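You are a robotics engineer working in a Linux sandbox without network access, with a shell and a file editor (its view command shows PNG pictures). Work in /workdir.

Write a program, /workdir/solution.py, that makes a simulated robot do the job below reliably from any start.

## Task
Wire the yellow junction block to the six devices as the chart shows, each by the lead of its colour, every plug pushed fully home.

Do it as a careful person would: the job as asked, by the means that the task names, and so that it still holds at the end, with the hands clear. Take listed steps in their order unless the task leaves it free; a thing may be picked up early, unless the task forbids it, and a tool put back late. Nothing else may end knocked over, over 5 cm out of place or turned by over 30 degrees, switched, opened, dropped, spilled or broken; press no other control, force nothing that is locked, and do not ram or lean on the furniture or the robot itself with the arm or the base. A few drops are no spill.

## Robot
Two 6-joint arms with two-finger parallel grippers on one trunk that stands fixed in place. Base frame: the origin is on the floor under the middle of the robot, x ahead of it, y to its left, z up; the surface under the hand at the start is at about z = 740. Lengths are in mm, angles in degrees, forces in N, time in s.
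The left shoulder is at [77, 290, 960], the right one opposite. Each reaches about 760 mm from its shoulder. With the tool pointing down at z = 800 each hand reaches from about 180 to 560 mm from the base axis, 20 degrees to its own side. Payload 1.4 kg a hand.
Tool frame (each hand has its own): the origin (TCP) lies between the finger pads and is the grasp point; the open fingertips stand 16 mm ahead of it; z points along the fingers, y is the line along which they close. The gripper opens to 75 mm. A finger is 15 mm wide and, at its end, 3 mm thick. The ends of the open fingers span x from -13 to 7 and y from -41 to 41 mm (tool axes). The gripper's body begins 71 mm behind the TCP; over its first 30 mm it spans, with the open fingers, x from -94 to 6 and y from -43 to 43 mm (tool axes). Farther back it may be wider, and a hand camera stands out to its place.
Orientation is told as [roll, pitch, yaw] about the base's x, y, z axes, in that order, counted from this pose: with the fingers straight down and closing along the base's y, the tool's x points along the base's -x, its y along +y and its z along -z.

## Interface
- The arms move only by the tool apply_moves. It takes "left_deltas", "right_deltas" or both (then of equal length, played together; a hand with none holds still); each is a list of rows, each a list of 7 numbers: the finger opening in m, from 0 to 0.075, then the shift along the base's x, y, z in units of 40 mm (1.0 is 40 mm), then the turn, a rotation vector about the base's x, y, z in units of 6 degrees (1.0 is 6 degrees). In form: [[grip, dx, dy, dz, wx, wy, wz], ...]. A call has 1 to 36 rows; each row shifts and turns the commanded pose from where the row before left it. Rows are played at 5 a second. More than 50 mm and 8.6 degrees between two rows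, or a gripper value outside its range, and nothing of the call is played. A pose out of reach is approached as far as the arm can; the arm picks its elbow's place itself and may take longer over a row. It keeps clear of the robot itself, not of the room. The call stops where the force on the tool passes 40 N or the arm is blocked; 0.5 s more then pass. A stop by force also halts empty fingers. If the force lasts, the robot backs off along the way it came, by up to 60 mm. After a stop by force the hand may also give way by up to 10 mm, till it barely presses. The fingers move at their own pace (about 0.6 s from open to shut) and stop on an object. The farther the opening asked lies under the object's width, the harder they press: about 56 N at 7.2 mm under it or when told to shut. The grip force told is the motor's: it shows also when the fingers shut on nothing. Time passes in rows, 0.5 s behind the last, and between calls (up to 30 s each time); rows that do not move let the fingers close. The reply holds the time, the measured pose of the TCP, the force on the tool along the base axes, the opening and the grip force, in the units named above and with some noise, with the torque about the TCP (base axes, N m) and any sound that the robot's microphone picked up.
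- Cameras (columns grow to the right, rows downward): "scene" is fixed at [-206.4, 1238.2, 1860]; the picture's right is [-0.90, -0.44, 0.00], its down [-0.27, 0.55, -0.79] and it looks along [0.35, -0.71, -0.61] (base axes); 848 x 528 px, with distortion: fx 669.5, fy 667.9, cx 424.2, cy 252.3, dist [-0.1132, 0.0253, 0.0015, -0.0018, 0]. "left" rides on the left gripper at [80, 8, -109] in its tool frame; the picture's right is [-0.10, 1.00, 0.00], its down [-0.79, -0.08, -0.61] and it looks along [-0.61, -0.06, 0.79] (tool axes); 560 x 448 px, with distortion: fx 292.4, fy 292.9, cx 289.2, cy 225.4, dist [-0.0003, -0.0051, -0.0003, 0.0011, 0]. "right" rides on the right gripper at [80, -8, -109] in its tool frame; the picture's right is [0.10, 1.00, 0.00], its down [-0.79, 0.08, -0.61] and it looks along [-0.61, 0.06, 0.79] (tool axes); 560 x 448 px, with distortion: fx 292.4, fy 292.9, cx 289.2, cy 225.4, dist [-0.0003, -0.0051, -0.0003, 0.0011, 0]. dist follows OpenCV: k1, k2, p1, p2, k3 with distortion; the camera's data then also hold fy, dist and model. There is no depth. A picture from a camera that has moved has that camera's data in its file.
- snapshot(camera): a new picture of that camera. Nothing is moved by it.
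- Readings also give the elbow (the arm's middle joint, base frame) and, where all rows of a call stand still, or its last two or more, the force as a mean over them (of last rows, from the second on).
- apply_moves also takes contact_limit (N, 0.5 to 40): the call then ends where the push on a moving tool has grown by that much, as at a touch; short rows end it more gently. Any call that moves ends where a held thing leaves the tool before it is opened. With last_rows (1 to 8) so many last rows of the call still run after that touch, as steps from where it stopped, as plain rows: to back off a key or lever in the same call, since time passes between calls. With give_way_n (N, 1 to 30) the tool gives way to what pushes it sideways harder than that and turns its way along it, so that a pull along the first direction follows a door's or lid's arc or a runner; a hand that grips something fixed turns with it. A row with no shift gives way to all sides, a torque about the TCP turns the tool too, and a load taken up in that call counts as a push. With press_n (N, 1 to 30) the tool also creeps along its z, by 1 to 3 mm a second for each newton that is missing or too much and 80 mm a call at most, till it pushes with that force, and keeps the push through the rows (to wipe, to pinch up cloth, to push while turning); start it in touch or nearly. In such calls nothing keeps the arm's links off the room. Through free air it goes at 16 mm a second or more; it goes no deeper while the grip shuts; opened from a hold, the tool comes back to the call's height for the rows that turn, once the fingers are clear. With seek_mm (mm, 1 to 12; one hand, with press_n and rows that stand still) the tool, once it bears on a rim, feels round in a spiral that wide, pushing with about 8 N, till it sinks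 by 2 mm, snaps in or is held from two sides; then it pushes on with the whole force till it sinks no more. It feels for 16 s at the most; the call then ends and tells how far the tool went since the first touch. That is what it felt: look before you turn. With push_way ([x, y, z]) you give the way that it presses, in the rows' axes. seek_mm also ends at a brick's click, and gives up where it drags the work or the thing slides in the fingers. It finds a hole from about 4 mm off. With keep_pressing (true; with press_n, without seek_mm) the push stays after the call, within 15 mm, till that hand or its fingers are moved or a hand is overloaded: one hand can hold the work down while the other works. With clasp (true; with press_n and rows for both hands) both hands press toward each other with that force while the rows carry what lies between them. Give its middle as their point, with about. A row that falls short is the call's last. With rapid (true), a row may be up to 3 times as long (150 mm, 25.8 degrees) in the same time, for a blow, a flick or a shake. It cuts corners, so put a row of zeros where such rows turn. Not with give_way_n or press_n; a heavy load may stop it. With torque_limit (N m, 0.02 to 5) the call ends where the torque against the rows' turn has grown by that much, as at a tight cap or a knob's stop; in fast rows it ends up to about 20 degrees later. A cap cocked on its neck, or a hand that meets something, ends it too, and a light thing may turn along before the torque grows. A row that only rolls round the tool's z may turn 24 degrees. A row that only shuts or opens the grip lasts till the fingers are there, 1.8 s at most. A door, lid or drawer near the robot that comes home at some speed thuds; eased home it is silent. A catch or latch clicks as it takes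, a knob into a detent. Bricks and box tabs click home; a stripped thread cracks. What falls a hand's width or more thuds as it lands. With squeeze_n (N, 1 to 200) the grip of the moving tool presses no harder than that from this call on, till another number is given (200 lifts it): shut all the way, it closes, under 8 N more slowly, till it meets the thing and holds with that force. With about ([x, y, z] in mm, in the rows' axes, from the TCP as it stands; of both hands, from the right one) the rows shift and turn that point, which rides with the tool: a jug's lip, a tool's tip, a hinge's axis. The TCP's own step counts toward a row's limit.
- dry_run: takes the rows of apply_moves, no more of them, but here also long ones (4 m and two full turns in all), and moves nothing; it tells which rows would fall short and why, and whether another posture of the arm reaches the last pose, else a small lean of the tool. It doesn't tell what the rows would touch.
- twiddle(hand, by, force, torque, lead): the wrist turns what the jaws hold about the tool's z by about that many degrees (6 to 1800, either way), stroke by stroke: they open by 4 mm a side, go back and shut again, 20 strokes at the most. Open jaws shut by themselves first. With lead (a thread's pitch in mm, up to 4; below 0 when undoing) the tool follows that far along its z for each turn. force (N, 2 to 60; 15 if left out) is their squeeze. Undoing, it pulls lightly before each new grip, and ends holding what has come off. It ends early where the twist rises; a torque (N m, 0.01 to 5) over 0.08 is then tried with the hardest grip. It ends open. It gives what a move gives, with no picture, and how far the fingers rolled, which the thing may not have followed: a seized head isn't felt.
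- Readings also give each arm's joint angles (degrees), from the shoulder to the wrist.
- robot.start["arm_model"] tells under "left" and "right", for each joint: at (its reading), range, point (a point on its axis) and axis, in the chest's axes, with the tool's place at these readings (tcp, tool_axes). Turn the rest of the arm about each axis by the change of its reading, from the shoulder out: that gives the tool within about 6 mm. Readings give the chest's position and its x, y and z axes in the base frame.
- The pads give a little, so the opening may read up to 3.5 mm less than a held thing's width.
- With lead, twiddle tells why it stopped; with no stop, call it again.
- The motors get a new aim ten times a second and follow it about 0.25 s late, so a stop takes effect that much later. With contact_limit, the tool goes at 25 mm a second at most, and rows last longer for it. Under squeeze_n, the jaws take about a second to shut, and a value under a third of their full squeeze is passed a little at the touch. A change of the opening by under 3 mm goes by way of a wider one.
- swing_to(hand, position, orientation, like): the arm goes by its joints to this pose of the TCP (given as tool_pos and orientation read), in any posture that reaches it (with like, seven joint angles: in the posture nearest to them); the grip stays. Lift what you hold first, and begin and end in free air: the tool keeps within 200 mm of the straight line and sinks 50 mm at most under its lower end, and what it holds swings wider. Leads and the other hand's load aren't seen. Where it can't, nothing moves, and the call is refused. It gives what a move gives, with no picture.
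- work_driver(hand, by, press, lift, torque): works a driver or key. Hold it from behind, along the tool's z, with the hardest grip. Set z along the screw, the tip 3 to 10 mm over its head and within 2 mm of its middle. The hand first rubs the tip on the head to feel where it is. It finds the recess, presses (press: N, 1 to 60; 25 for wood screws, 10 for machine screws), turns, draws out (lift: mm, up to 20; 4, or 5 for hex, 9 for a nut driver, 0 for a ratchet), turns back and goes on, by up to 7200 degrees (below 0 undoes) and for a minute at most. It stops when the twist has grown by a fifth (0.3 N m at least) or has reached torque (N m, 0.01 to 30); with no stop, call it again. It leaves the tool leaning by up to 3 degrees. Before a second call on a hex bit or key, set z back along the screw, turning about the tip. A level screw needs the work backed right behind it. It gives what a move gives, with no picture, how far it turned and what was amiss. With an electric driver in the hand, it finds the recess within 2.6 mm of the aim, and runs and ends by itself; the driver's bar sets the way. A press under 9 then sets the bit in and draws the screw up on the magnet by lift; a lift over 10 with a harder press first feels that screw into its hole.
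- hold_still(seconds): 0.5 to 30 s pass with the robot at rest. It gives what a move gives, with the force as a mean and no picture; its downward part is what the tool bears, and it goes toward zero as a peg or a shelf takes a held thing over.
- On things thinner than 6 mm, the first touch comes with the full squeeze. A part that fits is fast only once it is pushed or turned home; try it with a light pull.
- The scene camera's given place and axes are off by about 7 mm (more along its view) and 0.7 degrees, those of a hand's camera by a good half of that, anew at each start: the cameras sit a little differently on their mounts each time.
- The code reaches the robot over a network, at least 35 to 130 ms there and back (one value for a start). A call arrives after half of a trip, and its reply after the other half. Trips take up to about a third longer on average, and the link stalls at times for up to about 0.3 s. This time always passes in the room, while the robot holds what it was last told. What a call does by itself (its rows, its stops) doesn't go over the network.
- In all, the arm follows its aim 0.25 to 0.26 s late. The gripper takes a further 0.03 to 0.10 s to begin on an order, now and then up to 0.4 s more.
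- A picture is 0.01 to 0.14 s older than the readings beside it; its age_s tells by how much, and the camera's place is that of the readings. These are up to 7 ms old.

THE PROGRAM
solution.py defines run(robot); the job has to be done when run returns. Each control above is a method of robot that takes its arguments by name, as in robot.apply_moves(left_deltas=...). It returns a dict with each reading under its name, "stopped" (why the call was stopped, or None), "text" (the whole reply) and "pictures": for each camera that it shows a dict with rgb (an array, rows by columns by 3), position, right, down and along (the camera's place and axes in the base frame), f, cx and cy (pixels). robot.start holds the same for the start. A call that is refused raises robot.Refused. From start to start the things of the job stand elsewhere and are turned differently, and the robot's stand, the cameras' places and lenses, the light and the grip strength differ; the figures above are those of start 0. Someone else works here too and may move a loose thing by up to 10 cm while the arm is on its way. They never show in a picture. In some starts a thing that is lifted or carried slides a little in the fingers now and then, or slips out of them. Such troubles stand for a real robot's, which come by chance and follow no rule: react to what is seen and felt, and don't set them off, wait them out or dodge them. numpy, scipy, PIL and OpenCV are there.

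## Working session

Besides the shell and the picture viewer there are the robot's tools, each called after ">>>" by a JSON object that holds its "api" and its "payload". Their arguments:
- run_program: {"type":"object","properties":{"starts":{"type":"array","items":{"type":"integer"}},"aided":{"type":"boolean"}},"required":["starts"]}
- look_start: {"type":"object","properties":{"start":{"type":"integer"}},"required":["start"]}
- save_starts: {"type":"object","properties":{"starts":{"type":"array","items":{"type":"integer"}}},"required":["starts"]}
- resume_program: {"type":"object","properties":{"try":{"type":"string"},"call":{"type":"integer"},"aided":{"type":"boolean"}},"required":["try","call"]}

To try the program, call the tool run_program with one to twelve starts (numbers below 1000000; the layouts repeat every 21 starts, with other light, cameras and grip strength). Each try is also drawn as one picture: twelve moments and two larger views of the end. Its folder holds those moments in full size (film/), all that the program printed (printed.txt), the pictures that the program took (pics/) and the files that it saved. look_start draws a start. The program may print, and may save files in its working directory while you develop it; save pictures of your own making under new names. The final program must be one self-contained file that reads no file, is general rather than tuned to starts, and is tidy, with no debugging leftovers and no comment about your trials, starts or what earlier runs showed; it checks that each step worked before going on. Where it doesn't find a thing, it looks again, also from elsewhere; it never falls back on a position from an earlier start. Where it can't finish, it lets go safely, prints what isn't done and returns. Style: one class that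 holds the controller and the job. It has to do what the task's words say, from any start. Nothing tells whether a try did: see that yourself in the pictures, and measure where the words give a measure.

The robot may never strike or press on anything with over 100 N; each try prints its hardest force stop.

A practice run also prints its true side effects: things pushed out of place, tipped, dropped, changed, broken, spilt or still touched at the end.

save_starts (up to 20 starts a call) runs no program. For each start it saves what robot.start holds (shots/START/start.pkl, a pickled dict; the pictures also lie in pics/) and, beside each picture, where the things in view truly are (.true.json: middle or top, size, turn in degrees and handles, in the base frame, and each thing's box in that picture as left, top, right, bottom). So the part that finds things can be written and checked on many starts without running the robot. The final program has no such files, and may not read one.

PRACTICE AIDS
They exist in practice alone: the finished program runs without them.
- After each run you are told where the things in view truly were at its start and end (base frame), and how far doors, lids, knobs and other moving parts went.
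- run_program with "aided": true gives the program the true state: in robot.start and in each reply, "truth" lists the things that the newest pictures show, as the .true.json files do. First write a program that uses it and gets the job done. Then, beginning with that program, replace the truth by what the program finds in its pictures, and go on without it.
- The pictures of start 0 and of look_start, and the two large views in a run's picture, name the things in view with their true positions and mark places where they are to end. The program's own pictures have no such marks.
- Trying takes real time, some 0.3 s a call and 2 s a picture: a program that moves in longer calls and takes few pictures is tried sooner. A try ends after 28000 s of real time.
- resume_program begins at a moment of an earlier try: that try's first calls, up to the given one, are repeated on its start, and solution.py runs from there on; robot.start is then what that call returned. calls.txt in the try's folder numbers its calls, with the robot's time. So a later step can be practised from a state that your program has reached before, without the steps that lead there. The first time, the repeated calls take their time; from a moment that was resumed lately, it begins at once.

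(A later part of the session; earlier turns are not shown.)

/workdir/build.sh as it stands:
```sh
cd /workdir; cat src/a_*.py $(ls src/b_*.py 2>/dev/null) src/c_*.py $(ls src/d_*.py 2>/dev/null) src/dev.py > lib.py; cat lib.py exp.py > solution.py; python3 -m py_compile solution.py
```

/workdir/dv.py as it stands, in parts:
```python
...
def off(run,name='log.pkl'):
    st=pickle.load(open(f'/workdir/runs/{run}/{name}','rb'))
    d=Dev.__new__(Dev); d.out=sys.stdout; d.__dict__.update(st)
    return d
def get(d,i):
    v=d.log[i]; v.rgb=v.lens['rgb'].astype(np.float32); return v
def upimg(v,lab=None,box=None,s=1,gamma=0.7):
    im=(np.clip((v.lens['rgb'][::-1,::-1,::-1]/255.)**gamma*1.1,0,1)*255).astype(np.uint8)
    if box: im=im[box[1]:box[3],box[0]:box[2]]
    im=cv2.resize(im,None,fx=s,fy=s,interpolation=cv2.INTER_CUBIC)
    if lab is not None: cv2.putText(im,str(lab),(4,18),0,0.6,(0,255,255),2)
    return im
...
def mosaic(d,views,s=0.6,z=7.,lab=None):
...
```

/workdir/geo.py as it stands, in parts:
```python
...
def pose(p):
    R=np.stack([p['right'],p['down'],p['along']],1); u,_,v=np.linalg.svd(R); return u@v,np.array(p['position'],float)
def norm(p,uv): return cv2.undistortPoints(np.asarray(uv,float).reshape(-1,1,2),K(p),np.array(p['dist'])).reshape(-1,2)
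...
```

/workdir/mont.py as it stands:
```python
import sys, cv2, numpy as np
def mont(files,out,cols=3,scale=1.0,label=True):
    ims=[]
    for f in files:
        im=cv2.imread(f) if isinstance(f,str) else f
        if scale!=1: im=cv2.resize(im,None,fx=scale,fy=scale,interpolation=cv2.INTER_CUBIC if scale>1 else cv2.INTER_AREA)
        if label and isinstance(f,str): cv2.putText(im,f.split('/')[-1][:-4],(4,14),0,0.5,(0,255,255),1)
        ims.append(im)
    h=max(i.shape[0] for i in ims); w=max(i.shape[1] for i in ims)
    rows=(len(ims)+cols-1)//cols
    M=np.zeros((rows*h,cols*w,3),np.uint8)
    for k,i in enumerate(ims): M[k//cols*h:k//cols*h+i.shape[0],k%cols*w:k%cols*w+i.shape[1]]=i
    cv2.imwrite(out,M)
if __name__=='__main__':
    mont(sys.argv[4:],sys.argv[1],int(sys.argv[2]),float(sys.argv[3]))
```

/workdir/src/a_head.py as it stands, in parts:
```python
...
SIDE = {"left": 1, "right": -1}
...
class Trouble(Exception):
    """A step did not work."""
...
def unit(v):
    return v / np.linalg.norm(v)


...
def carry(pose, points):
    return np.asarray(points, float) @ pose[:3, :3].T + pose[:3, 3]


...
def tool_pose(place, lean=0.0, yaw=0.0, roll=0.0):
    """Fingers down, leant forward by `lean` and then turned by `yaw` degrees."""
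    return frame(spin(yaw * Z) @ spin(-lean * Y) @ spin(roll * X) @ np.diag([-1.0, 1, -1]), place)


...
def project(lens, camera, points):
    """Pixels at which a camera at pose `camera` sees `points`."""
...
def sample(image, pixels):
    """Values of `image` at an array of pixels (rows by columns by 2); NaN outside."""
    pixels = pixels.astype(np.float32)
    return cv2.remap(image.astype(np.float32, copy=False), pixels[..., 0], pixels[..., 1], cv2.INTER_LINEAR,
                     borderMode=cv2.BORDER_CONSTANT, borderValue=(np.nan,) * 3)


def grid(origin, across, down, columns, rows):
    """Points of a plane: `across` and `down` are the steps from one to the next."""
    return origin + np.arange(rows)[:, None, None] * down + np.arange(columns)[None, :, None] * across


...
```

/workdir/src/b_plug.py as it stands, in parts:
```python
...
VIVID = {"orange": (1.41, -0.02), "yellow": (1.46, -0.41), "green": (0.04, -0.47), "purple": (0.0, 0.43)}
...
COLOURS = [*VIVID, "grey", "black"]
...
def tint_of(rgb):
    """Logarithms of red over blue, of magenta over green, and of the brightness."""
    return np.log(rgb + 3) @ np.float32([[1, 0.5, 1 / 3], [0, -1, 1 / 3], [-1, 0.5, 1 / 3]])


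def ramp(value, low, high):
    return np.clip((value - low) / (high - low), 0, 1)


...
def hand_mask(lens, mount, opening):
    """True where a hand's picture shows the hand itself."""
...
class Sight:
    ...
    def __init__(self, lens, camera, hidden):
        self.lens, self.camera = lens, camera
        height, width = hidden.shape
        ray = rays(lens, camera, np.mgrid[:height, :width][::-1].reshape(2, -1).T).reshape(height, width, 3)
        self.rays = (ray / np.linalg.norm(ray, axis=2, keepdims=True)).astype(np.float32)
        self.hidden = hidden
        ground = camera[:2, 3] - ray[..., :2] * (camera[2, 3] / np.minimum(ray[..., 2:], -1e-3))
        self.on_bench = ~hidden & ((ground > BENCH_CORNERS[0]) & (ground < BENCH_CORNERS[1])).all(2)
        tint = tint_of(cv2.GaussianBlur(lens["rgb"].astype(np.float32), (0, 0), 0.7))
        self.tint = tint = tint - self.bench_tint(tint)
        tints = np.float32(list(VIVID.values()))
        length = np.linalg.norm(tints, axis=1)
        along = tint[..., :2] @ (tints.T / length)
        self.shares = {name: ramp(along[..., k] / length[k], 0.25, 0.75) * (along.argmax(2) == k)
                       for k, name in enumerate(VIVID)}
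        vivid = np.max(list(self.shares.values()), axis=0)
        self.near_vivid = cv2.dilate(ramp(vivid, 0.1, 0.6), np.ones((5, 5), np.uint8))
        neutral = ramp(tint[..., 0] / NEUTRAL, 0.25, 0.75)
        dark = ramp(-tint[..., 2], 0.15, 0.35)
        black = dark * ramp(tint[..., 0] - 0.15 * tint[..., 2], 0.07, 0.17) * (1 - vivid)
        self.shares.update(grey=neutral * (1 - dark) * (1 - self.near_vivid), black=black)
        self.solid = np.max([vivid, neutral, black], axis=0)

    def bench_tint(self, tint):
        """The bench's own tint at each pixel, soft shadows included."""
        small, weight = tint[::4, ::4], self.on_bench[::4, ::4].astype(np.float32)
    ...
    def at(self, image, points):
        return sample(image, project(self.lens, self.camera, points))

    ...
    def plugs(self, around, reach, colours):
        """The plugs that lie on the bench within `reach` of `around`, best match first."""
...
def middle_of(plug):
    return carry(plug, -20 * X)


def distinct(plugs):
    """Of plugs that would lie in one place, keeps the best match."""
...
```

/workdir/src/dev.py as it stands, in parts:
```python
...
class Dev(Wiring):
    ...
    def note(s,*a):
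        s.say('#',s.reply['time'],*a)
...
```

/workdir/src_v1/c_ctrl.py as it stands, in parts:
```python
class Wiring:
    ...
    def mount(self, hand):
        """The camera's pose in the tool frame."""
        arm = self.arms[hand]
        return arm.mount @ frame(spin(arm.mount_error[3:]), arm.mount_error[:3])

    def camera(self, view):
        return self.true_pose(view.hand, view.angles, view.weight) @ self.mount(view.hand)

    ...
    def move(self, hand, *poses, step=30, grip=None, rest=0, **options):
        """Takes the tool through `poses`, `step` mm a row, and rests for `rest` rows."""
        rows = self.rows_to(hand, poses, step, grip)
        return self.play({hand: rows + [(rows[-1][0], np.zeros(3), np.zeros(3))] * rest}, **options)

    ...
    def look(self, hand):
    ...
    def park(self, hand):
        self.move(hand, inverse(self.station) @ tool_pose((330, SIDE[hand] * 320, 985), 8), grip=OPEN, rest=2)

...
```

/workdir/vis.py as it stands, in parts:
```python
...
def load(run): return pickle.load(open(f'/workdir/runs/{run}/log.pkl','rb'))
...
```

View /workdir/tmp/a.png

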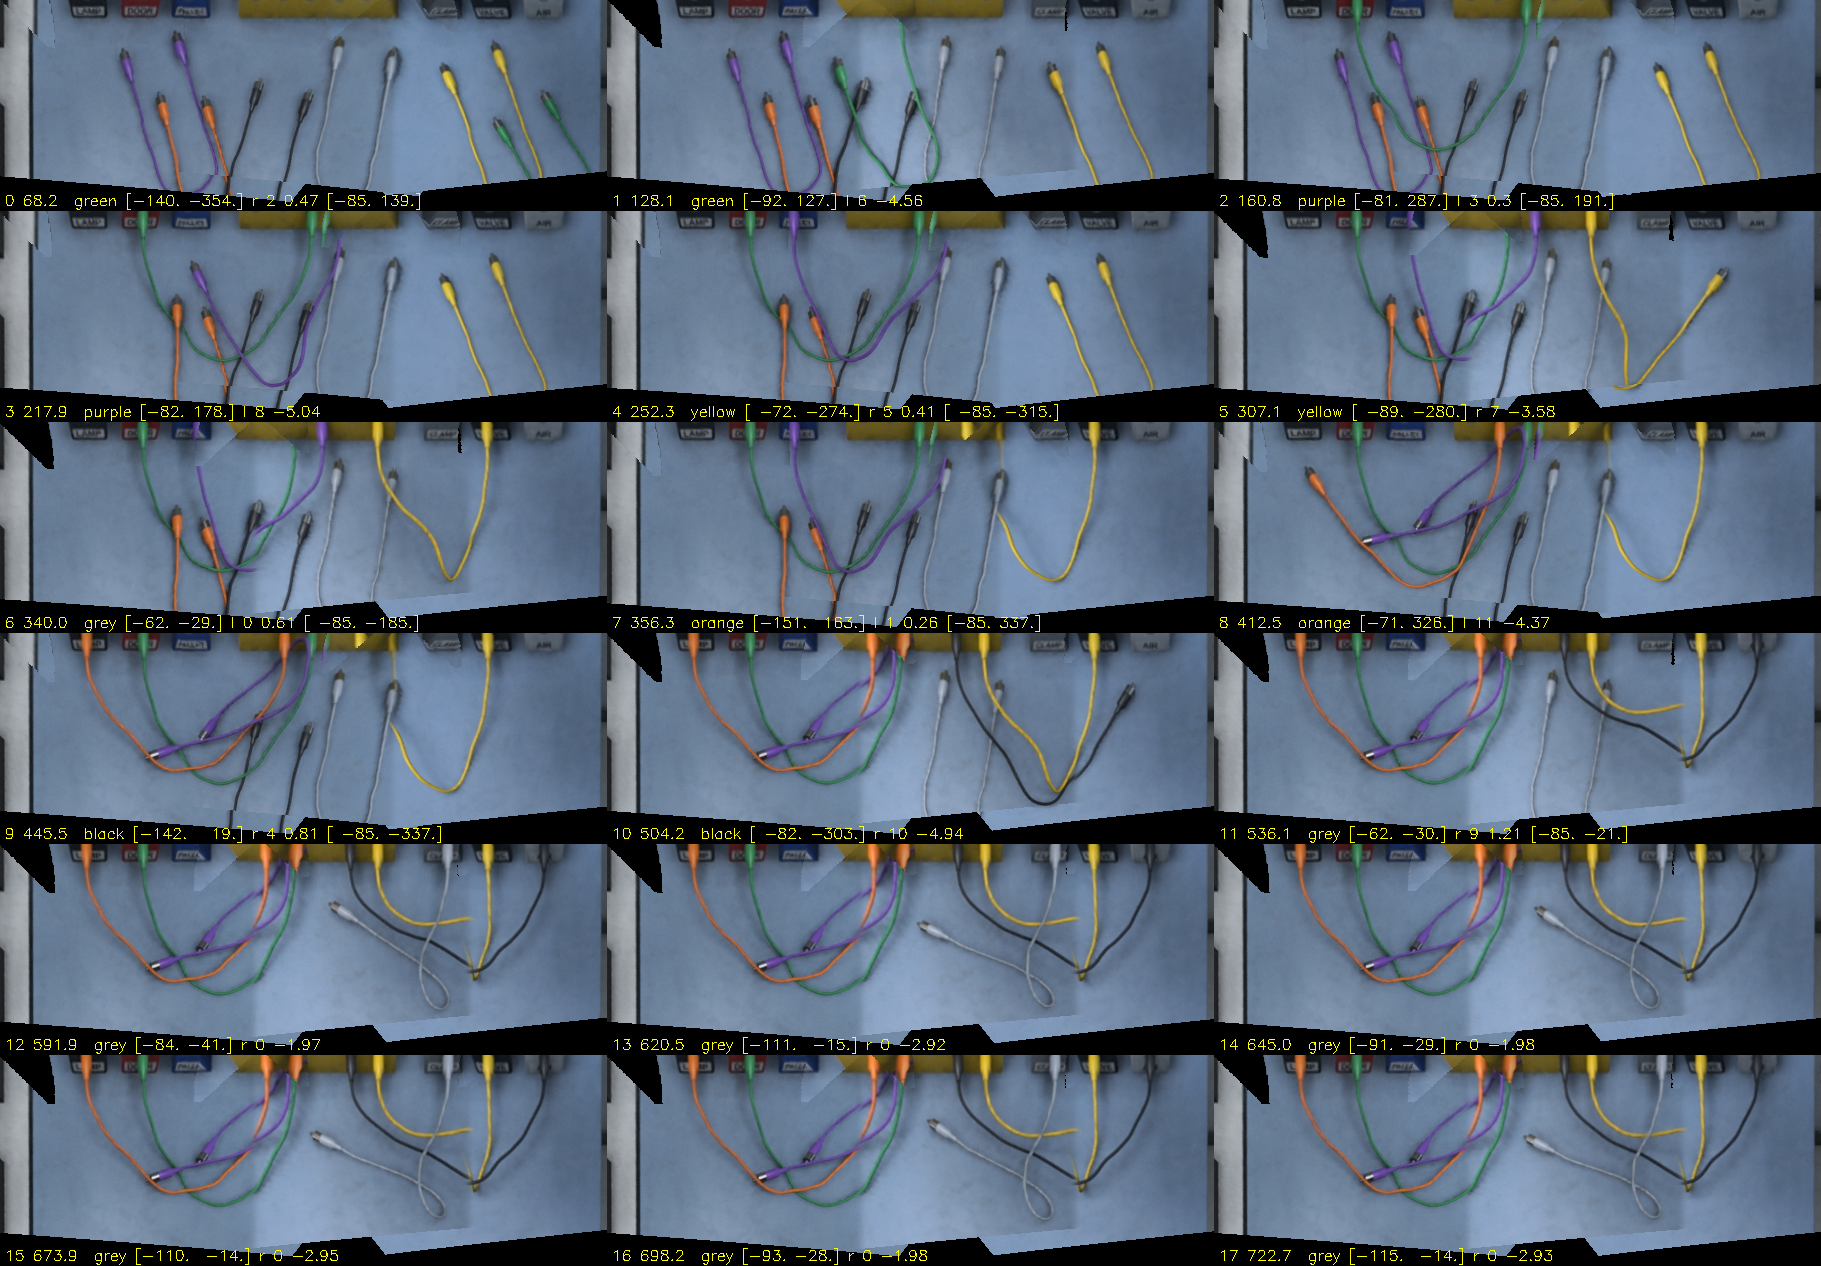

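```bash
cd /workdir && cat > t9.py <<'E'
from dv import *
d=off('013_start2'); ims=[]
for i,v in enumerate(d.log):
    if v.tag.startswith('shut') and (360<v.time<370 or 450<v.time<460 or 510<v.time<515 or 312<v.time<320):
        for j in (i-1,i): ims.append(upimg(get(d,j),f'{j} {d.log[j].time} {d.log[j].tag}',(150,150,400,440),1.5))
    if 344<v.time<347: ims.append(upimg(get(d,i),f'{i} {v.time}',(150,150,400,440),1.5))
mont(ims,'tmp/a.png',5)
E
python3 t9.py; awk '$1=="t" && $2>360 && $2<385' runs/013_start2/dev.txt | cut -c1-200
```

```text
  t 360.9 l n 11 {} tcp [-158.5  162.9   93.8] lag [ 2.2 -1.5  0.9] F [-0.6, 0.0, 1.5] [0.09, -0.63, 0.91] w 26.4 0.1 
  t 362.2 l n 3 {} tcp [-158.4  164.2   35.6] lag [ 2.4 -1.   2.1] F [-2.6, 0.9, 0.8]  w 26.4 0.0 
  t 364.6 l n 11 {'contact_limit': 7} tcp [-157.8  164.1   17.7] lag [0. 0. 0.] F [1.5, 0.1, 1.9]  w 26.4 0.1 stopped in row 9 (left hand): the force on the tool changed by as much as was asked; the c
  t 365.6 l n 1 {} tcp [-157.7  164.2   17.8] lag [-0.1 -0.1 -0.1] F [-0.5, -0.3, 2.3] [0.08, -0.08, 1.41] w 12.8 52.4 
  t 366.9 l n 3 {} tcp [-153.2  162.9   87.1] lag [-2.9  0.3  0.6] F [3.8, 0.4, -3.5]  w 12.4 51.4 
  t 370.9 l n 17 {} tcp [-142.8  162.8  414.7] lag [ 1.4 -0.1  5.2] F [1.6, 0.0, 0.8]  w 12.4 51.4  heard: pop, pop
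  t 375.0 l n 17 {} tcp [-140.1  162.9  584.3] lag [-1.2 -0.1  5.7] F [-0.8, 1.0, -3.6]  w 12.4 51.4 
  t 380.7 l n 25 {} tcp [-48.4 337.6 585.1] lag [-1.4 -0.5  4.9] F [0.4, -0.3, -0.4] [-0.31, -0.69, -0.89] w 12.4 52.1 
  t 381.8 l n 2 {} tcp [-48.4 337.6 585.1] lag [-1.4 -0.5  4.9] F [-0.2, -0.1, -0.6] [0.18, -0.16, -0.51] w 12.4 52.4 
  t 382.9 l n 2 {} tcp [-48.4 337.6 585. ] lag [-1.4 -0.5  5. ] F [-0.5, -0.4, -0.7] [-0.08, -0.4, -0.62] w 12.4 52.3 
```

View /workdir/tmp/a.png

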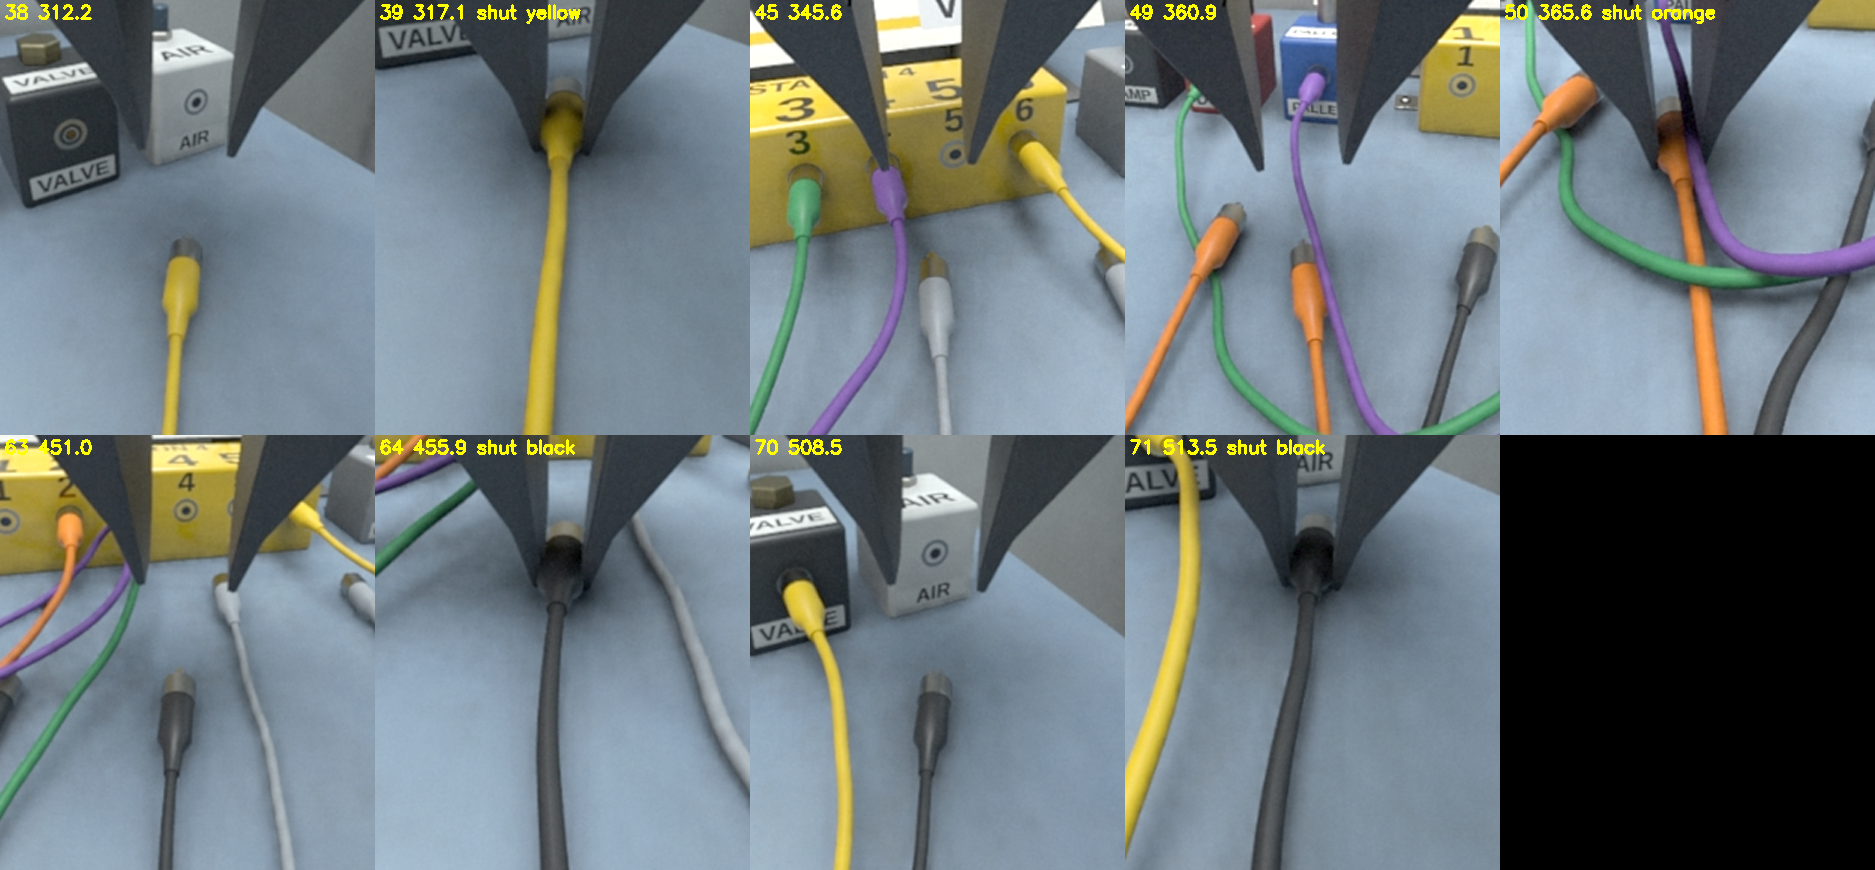

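```bash
cd /workdir && cat > t9.py <<'E'
from dv import *
ims=[]
for r in ('010_start2','010_start7','010_start16'):
    d=off(r)
    for i,v in enumerate(d.log):
        if v.tag.startswith('chart'): ims.append(upimg(get(d,i),f'{r} {i} {v.hand}',None,1,gamma=1))
print(len(ims))
mont(ims[:6],'tmp/a.png',3)
E
python3 t9.py; ls shots | head -30 | tr '\n' ' '; python3 - <<'E'
import json,glob,numpy as np
for f in sorted(glob.glob('/workdir/shots/*/pics/*scene.true.json'))[:21]:
    t=json.load(open(f))
    if isinstance(t,dict): t=[v for v in t.values() if isinstance(v,list)][0]
    print([ {k:v for k,v in x.items() if k!='box'} for x in t if 'plug' not in x['name'] and 'lead' not in x['name']][:2])
    break
E
```

```text
12
0 1 10 11 12 13 14 15 16 17 18 19 2 20 3 4 5 6 7 8 9 []
```

View /workdir/tmp/a.png

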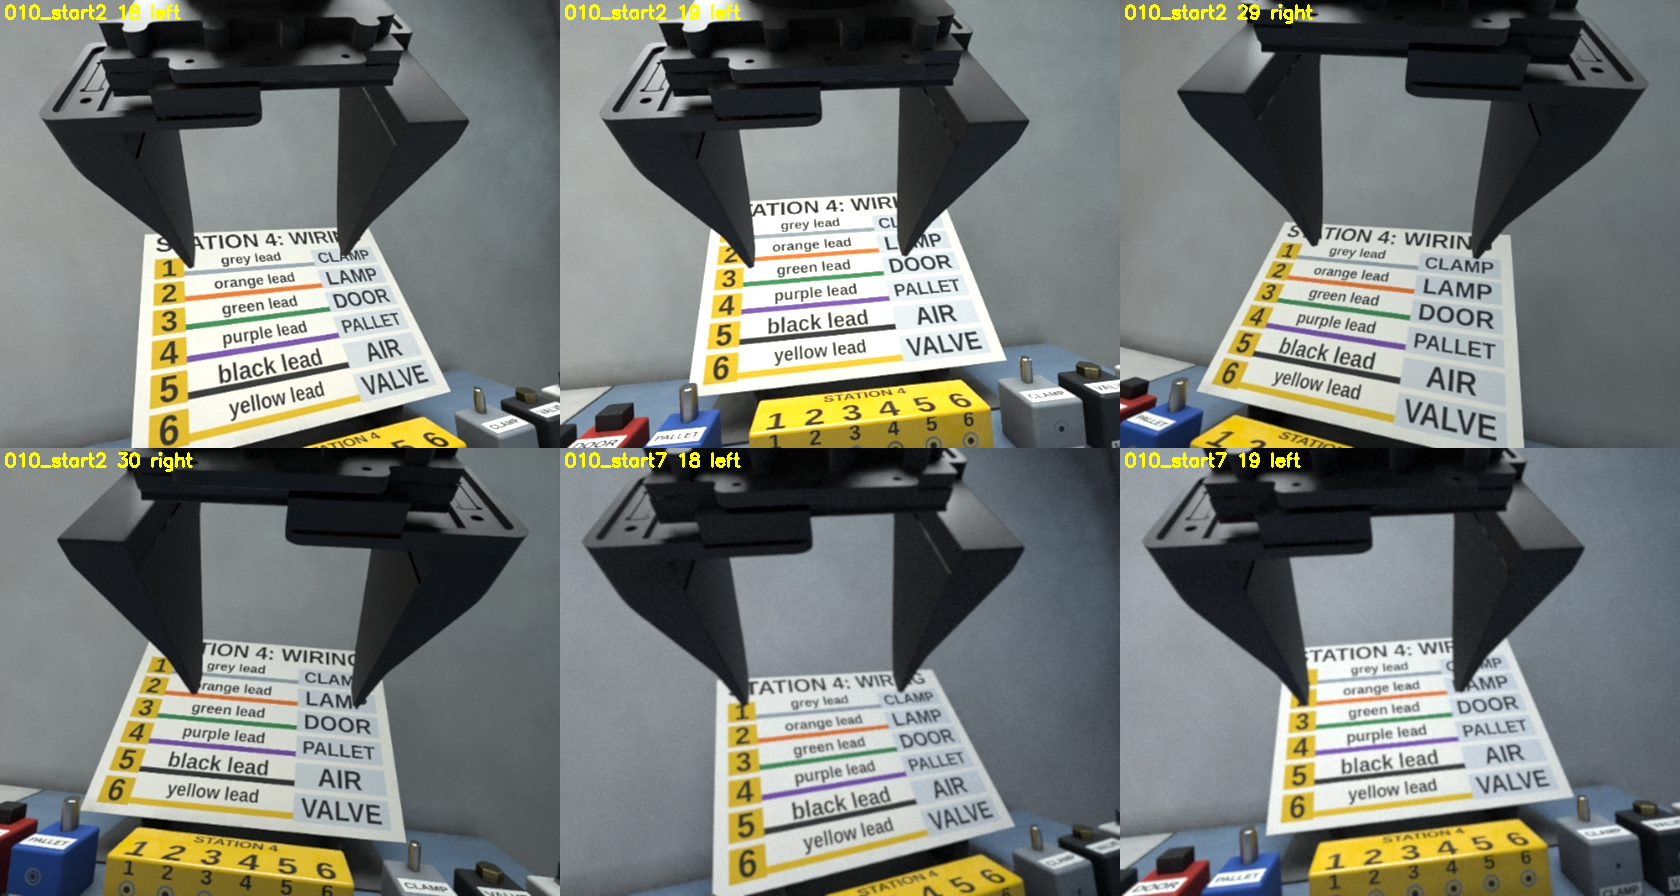

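```bash
cd /workdir && cat > src/b_zchart.py <<'E'


# ---------------------------------------------------------------- the chart

SHEET = (400, 320)                 # pixels of the chart seen head-on


def sheets(rgb):
    """Head-on pictures of the large, bright, four-sided things in an upside-down picture."""
    white = cv2.GaussianBlur(rgb.min(2), (0, 0), 0.8)
    for share in (0.8, 0.7, 0.88, 0.6):
        mask = cv2.morphologyEx((white > share * np.percentile(white, 97)).astype(np.uint8), cv2.MORPH_OPEN, np.ones((2, 2)))
        outline = max(cv2.findContours(mask, cv2.RETR_EXTERNAL, cv2.CHAIN_APPROX_NONE)[0], key=cv2.contourArea)
        hull = cv2.approxPolyDP(cv2.convexHull(outline), 2.5, True)[:, 0]
        if len(hull) < 4:
            continue
        ends = np.c_[hull, np.ones(len(hull))]
        sides = np.cross(ends, np.roll(ends, -1, 0))
        sides = sides[np.sort(np.argsort(-np.hypot(sides[:, 0], sides[:, 1]))[:4])]
        corners = np.cross(sides, np.roll(sides, -1, 0))
        if np.abs(corners[:, 2]).min() < 1:
            continue
        corners = corners[:, :2] / corners[:, 2:]
        corners = np.roll(corners, -corners.sum(1).argmax(), 0)
        square = np.array([(0, 0), (1, 0), (1, 1), (0, 1)]) * SHEET
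        yield cv2.getPerspectiveTransform(square.astype(np.float32), corners.astype(np.float32))
E
sh build.sh; cat > t9.py <<'E'
from dv import *
ims=[]
for r in ('010_start2','010_start7','010_start16','010_start3','010_start12'):
    d=off(r)
    for i,v in enumerate(d.log):
        if v.tag.startswith('chart'):
            v=get(d,i)
            for H in sheets(v.rgb):
                ims.append(cv2.warpPerspective(v.lens['rgb'][...,::-1],H,SHEET,flags=cv2.WARP_INVERSE_MAP|cv2.INTER_CUBIC)); break
print(len(ims))
mont(ims,'tmp/a.png',5,0.9)
E
python3 t9.py
```

```text
20
```

View /workdir/tmp/a.png

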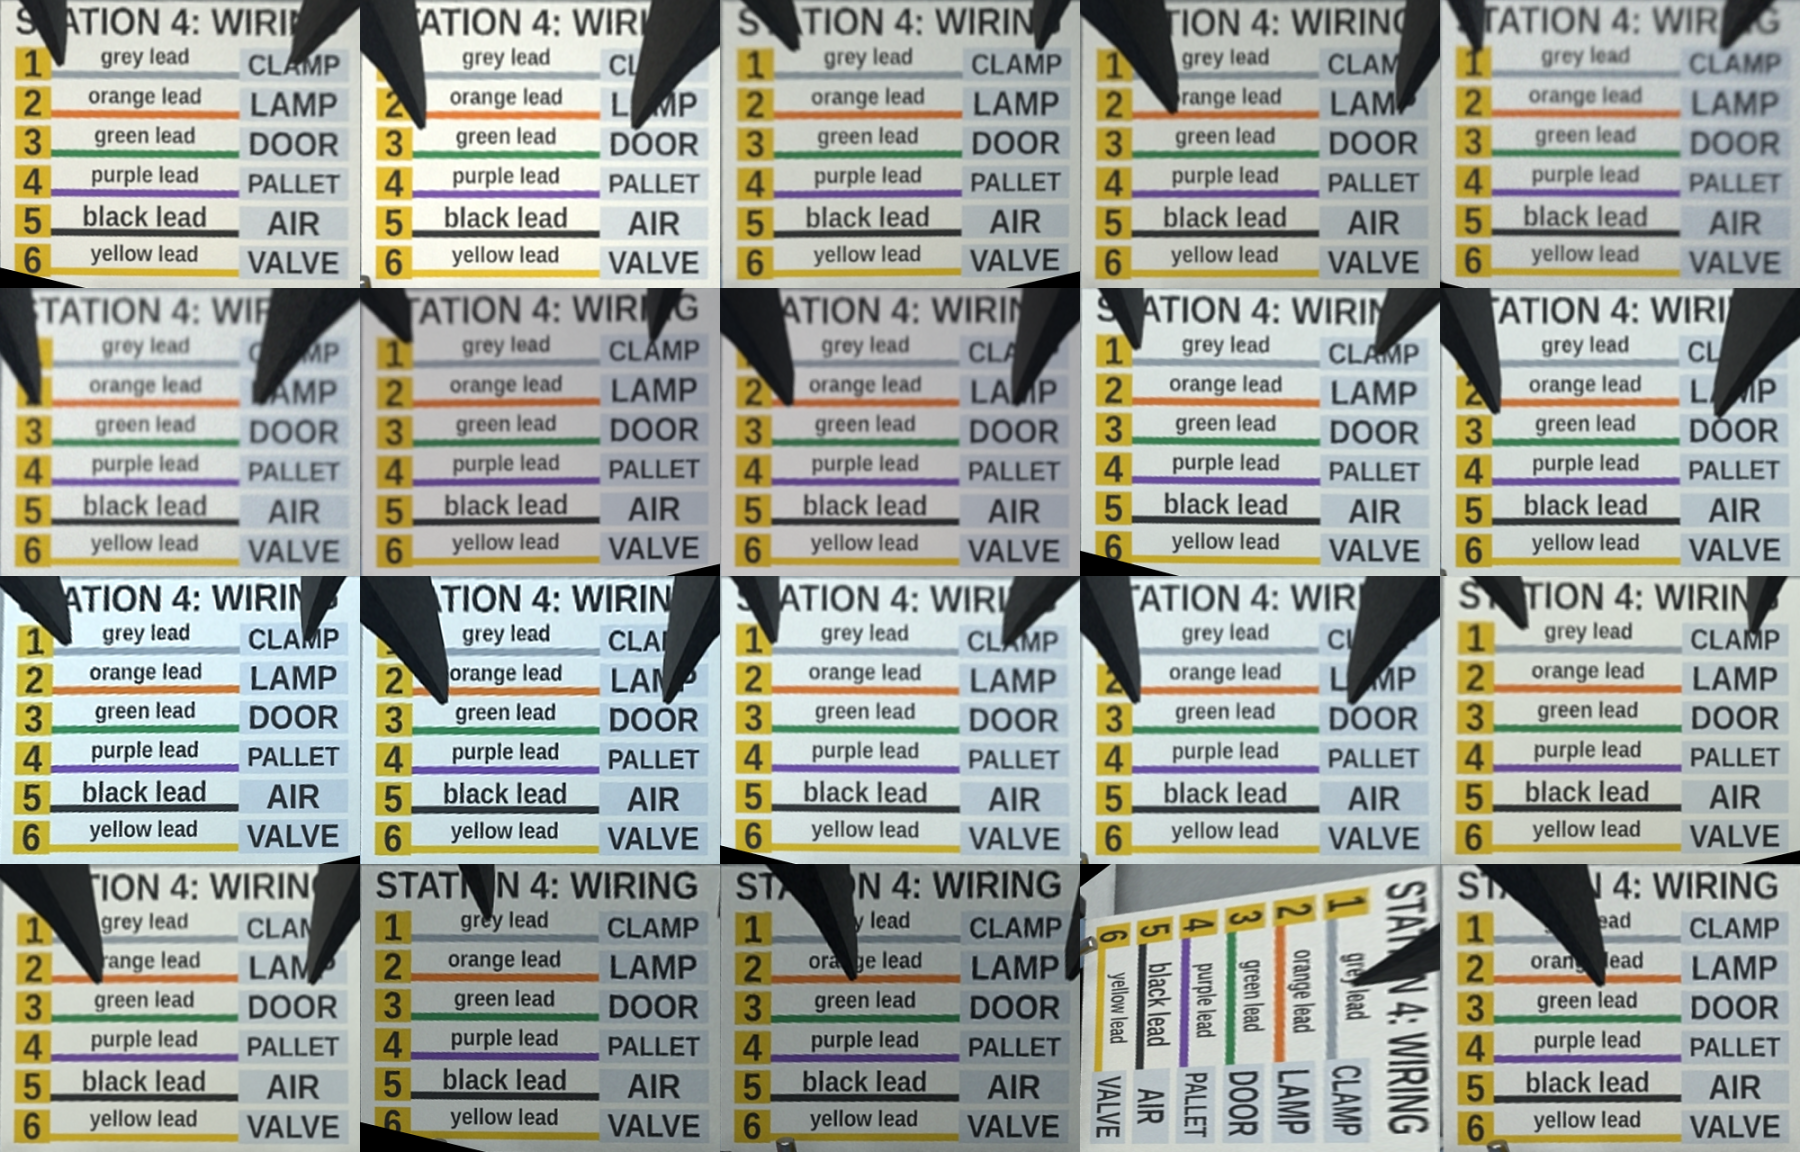

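```bash
cd /workdir && cat > src/b_zchart.py <<'E'


# ---------------------------------------------------------------- the chart

SHEET = (400, 320)                 # pixels of the chart seen head-on
CHART_ROWS = 72 + 44 * np.arange(6)
# The printed colours against the paper's, as tint_of gives them.
PRINTED = {"orange": (1.4, 0.0, -0.7), "yellow": (1.45, -0.5, -0.65), "green": (-0.2, -0.6, -0.9),
           "purple": (-0.45, 0.55, -0.8), "grey": (-0.12, 0.0, -0.35), "black": (0.0, 0.0, -1.4)}


def sheets(rgb):
    """Homographies from a head-on sheet to the large, bright, four-sided thing in an upside-down picture."""
    white = cv2.GaussianBlur(rgb.min(2), (0, 0), 0.8)
    square = np.float32([(0, 0), (1, 0), (1, 1), (0, 1)]) * np.float32(SHEET)
    for share in (0.8, 0.7, 0.88, 0.6):
        mask = (white > share * np.percentile(white, 97)).astype(np.uint8)
        outlines = cv2.findContours(mask, cv2.RETR_EXTERNAL, cv2.CHAIN_APPROX_NONE)[0]
        hull = cv2.approxPolyDP(cv2.convexHull(max(outlines, key=cv2.contourArea)), 2.5, True)[:, 0]
        ends = np.c_[hull, np.ones(len(hull))]
        sides = np.cross(ends, np.roll(ends, -1, 0))
        for chosen in combinations(np.argsort(-np.hypot(sides[:, 0], sides[:, 1]))[:5], 4):
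            corners = np.cross(sides[sorted(chosen)], np.roll(sides[sorted(chosen)], -1, 0))
            if np.abs(corners[:, 2]).min() > 1:
                corners = np.float32(corners[:, :2] / corners[:, 2:])
                yield cv2.getPerspectiveTransform(square, np.roll(corners, -corners.sum(1).argmax(), 0))


def lettering(patch):
    """The dark print in the middle of a patch, cut to its bounds and brought to one size; or None."""
    grey = patch.mean(2)
    core = grey[len(grey) // 4:-len(grey) // 4, grey.shape[1] // 6:-grey.shape[1] // 6]
    dark, light = np.percentile(core, (3, 85))
    ink = 1 - ramp(grey, dark, light + 1)
    labels = cv2.connectedComponents((ink > 0.5).astype(np.uint8), connectivity=4)[1]
    rows, columns = np.nonzero(~np.isin(labels, np.r_[0, labels[[0, -1]].ravel(), labels[:, [0, -1]].ravel()]))
    if len(rows) < 0.03 * grey.size:
        return None
    (top, bottom), (left, right) = np.percentile(rows, (0.5, 99.5)), np.percentile(columns, (0.5, 99.5))
    word = sample(ink, np.stack(np.meshgrid(np.linspace(left, right, 96), np.linspace(top, bottom, 20)), -1))
    word = cv2.GaussianBlur(word, (0, 0), 2).ravel()
    return unit(word - word.mean())


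def chart_rows(rgb, hidden):
    """Colour and lettering of the device in each of the chart's rows, or None if they aren't all in view."""
    for homography in sheets(rgb):
        sheet, covered = (cv2.warpPerspective(image, homography, SHEET, flags=cv2.WARP_INVERSE_MAP | cv2.INTER_LINEAR,
                                              borderValue=1) for image in (rgb, hidden.astype(np.float32)))
        tint = tint_of(sheet)
        profile = np.median(tint[:, np.r_[62:90, 232:260]], axis=1)
        bars, numbered, words = [], 0, []
        for row in CHART_ROWS:
            paper = np.median(profile[row - 16:row], axis=0)
            bars.append(max(profile[row + 4:row + 19] - paper, key=np.linalg.norm))
            numbered += np.median(tint[row - 12:row + 12, 20:54, 0]) - paper[0] > 0.7
            cell = np.s_[row - 20:row + 21, 266:392]
            words.append(None if covered[cell].mean() > 0.01 else lettering(sheet[cell]))
        unlike = np.linalg.norm(np.array(bars)[:, None] - list(PRINTED.values()), axis=2)
        rows, colours = linear_sum_assignment(unlike)
        if numbered >= 5 and unlike[rows, colours].max() < 0.7 and all(word is not None for word in words):
            return [list(PRINTED)[k] for k in colours], np.array(words), np.array(bars)
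    return None
E
cat >> src/c_ctrl.py <<'E'

    # ------------------------------------------------------------ reading the chart

    def hidden(self, view):
        return hand_mask(view.lens, self.mount(view.hand), view.opening)

    def labels(self, socket):
        """The lettering under a device's socket, from each picture that shows it well."""
        points = grid(np.array([0, self.sockets[socket] + 26, 21]), -Y / 3, -Z / 3, 157, 60)
        for view in self.views:
            pixels = project(view.lens, self.camera(view), points)
            if (sample(self.hidden(view), pixels) < 0.5).all() and np.linalg.norm(pixels[0, 0] - pixels[0, -1]) > 45:
                word = lettering(sample(view.rgb, pixels))
                if word is not None:
                    yield word

    def read_chart(self):
        """Learns which colour belongs in each socket: the chart's names are matched with the devices' labels."""
        labels = [np.reshape(list(self.labels(socket)), (-1, 96 * 20)) for socket in range(6, len(self.sockets))]
        for y, z, lean in ((90, 310, 62), (140, 330, 60), (40, 300, 66)):
            for hand, side in SIDE.items():
                self.move(hand, tool_pose((-140, side * y, z), lean, -side * y / 10), rest=2)
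                view = self.look(hand)
                self.park(hand)
                rows = chart_rows(view.rgb, self.hidden(view))
                if rows is None:
                    continue
                colours, words, _ = rows
                alike = np.transpose([(own @ words.T).max(0, initial=0) for own in labels])
                order, devices = linear_sum_assignment(-alike)
                self.note('chart', colours, np.round(self.sockets)[devices + 6], alike[order, devices].round(2))
                if len(order) == 6 and np.sort(alike[order, devices])[1] > 0.6:
                    self.wanted = dict(zip([*range(6), *map(int, devices + 6)], colours * 2))
                    return
        raise Trouble("the chart could not be read")
E
sh build.sh; cat > t9.py <<'E'
from dv import *
B=[]
for r in ('010_start2','010_start7','010_start16','010_start3','010_start12'):
    d=off(r)
    for v in d.views: v.rgb=v.lens['rgb'].astype(np.float32)
    labels=[np.reshape(list(d.labels(k)),(-1,1920)) for k in range(6,len(d.sockets))]
    print(r,[len(l) for l in labels])
    for i,v in enumerate(d.log):
        if v.tag.startswith('chart'):
            v=get(d,i); rows=chart_rows(v.rgb,d.hidden(v))
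            if rows is None: continue
            c,w,b=rows; B.append(b)
            alike=np.transpose([(own@w.T).max(0,initial=0) for own in labels]); o,dv=linear_sum_assignment(-alike)
            second=np.sort(alike,1)[:,-2]
            print(' ',i,c==['grey','orange','green','purple','black','yellow'],np.round(d.sockets)[dv+6],alike[o,dv].round(2),second.round(2))
print(np.mean(B,0).round(2).tolist(),np.std(B,0).round(2).tolist())
E
python3 t9.py
```

```text
010_start2 [3, 4, 3, 4, 3, 1]
010_start7 [3, 4, 3, 3, 3, 1]
010_start16 [4, 3, 4, 3, 3, 2]
010_start3 [4, 3, 4, 3, 2, 2]
010_start12 [4, 4, 3, 3, 2, 1]
  28 True [-191.  345.  268.  191. -345. -268.] [0.97 0.98 0.99 0.97 0.95 0.98] [0.26 0.22 0.23 0.2  0.23 0.18]
  29 True [-191.  345.  268.  191. -345. -268.] [0.98 0.98 0.99 0.96 0.96 0.98] [0.27 0.23 0.24 0.21 0.21 0.18]
[[-0.12999999523162842, 0.009999999776482582, -0.3799999952316284], [1.2699999809265137, -0.05000000074505806, -0.7099999785423279], [-0.3199999928474426, -0.5699999928474426, -0.9399999976158142], [-0.3799999952316284, 0.5099999904632568, -0.699999988079071], [-0.07999999821186066, -0.0, -1.4299999475479126], [1.4299999475479126, -0.5400000214576721, -0.6399999856948853]] [[0.0, 0.0, 0.0], [0.009999999776482582, 0.0, 0.0], [0.0, 0.0, 0.009999999776482582], [0.0, 0.009999999776482582, 0.0], [0.0, 0.0, 0.009999999776482582], [0.009999999776482582, 0.009999999776482582, 0.0]]
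```

```bash
cd /workdir && python3 - <<'E'
p='src/b_zchart.py'; s=open(p).read()
s=s.replace("words.append(None if covered[cell].mean() > 0.01 else lettering(sheet[cell]))","words.append(lettering(sheet[cell]) * (covered[cell].mean() < 0.1))")
s=s.replace(" and all(word is not None for word in words):",":").replace(", np.array(words), np.array(bars)",", np.array(words)")
s=s.replace('''    if len(rows) < 0.03 * grey.size:
        return None''','''    if len(rows) < 0.03 * grey.size:
        return np.zeros(96 * 20)''').replace("brought to one size; or None.","brought to one size.")
s=s.replace('''PRINTED = {"orange": (1.4, 0.0, -0.7), "yellow": (1.45, -0.5, -0.65), "green": (-0.2, -0.6, -0.9),
           "purple": (-0.45, 0.55, -0.8), "grey": (-0.12, 0.0, -0.35), "black": (0.0, 0.0, -1.4)}''','''PRINTED = {"orange": (1.3, -0.05, -0.7), "yellow": (1.45, -0.55, -0.65), "green": (-0.3, -0.55, -0.95),
           "purple": (-0.4, 0.5, -0.7), "grey": (-0.15, 0.0, -0.4), "black": (-0.1, 0.0, -1.4)}''')
open(p,'w').write(s)
p='src/c_ctrl.py'; s=open(p).read()
s=s.replace('''                word = lettering(sample(view.rgb, pixels))
                if word is not None:
                    yield word''','''                yield lettering(sample(view.rgb, pixels))''').replace("colours, words, _ = rows","colours, words = rows")
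open(p,'w').write(s)
p='src/b_plug.py'; s=open(p).read()
s=s.replace('''        self.solid = np.max([vivid, neutral, black], axis=0)
''','''        self.solid = np.max([vivid, neutral, black], axis=0)
        self.traces = {name: np.where(self.on_bench, cv2.dilate(ramp(share, 0.3, 0.7), np.ones((2, 2), np.uint8)), np.nan)
                       for name, share in self.shares.items()}
''')
s+='''

def occupied(sights, points, colour):
    """From 0 to 1 for each point: how far all pictures that show it agree that this colour is there."""
    flat = points.reshape(len(points), -1, 3)
    shown = np.fmin.reduce([sight.at(sight.traces[colour], flat) for sight in sights])
    return np.nan_to_num(shown).reshape(points.shape[:-1])


def obstruction(sights, pose, colour, front=8):
    """How many cables of other colours pass where the fingers take hold of a plug at `pose`."""
    heights = np.arange(2.0, 46, 3)
    points = carry(pose, grid(np.array([-38, -15, -pose[2, 3]]), 2 * X, 2 * Y, (38 + front) // 2, 16))
    points = points + heights[:, None, None, None] * Z
    others = {name: occupied(sights, points, name) for name in COLOURS if name != colour}
    if front > -10:
        for sight in sights:
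            ray = points - sight.camera[:3, 3]
            aside = np.cross(ray, carry(pose, -3 * X) - sight.camera[:3, 3])
            for name in others.keys() - VIVID.keys():
                others[name] *= np.linalg.norm(aside, axis=-1) > 13 * np.linalg.norm(ray, axis=-1)
    harm = np.max(list(others.values()), axis=0) * (0.3 + 0.7 * ramp(heights, 9, 14))[:, None, None]
    return float(harm.max(0).sum() * 4 / 180)
'''
open(p,'w').write(s)
E
sh build.sh; cat >> dv.py <<'E'
def surveys(run):
    d=off(run); looks=[]; out=[]
    for l in open(f'/workdir/runs/{run}/dev.txt'):
        if l.startswith('LOOK'): looks.append(int(l.split()[1]))
        if '== job' in l or '== end' in l:
            out.append(([i for i in looks[-6:] if d.log[i].opening>70 and d.camera(d.log[i])[2,3]>300][-3:],l[2:].strip()))
    return d,out
E
cat > t9.py <<'E'
from dv import *
import time
ims=[]; s=0.9
for run,ks in (('013_start2',(0,2,4,6,7,9)),('011_start9',(3,4,6,8,10,12))):
  d,sv=surveys(run)
  for k in ks:
    idx=sv[k][0]; S=[sight(d,get(d,i)) for i in idx]
    found=distinct([p for x in S for p in x.plugs(np.array([-170,x.camera[1,3]]),240,COLOURS) if p.match>.75 and middle_of(p.pose)[0]<-22])
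    im=mosaic(d,[d.log[i] for i in idx],s,lab=f'{run} {k}'); t=time.time()
    for p in found:
        o=obstruction(S,p.pose,p.colour); m=p.pose[:3,3]
        cv2.putText(im,f'{o:.1f}',(int((480-m[1])*s)-10,int((20-m[0])*s)-12),0,.45,(255,255,255),1)
    ims.append(im[:230])
print(time.time()-t)
mont(ims,'tmp/a.png',2)
E
python3 t9.py
```

```text
0.01043558120727539
```

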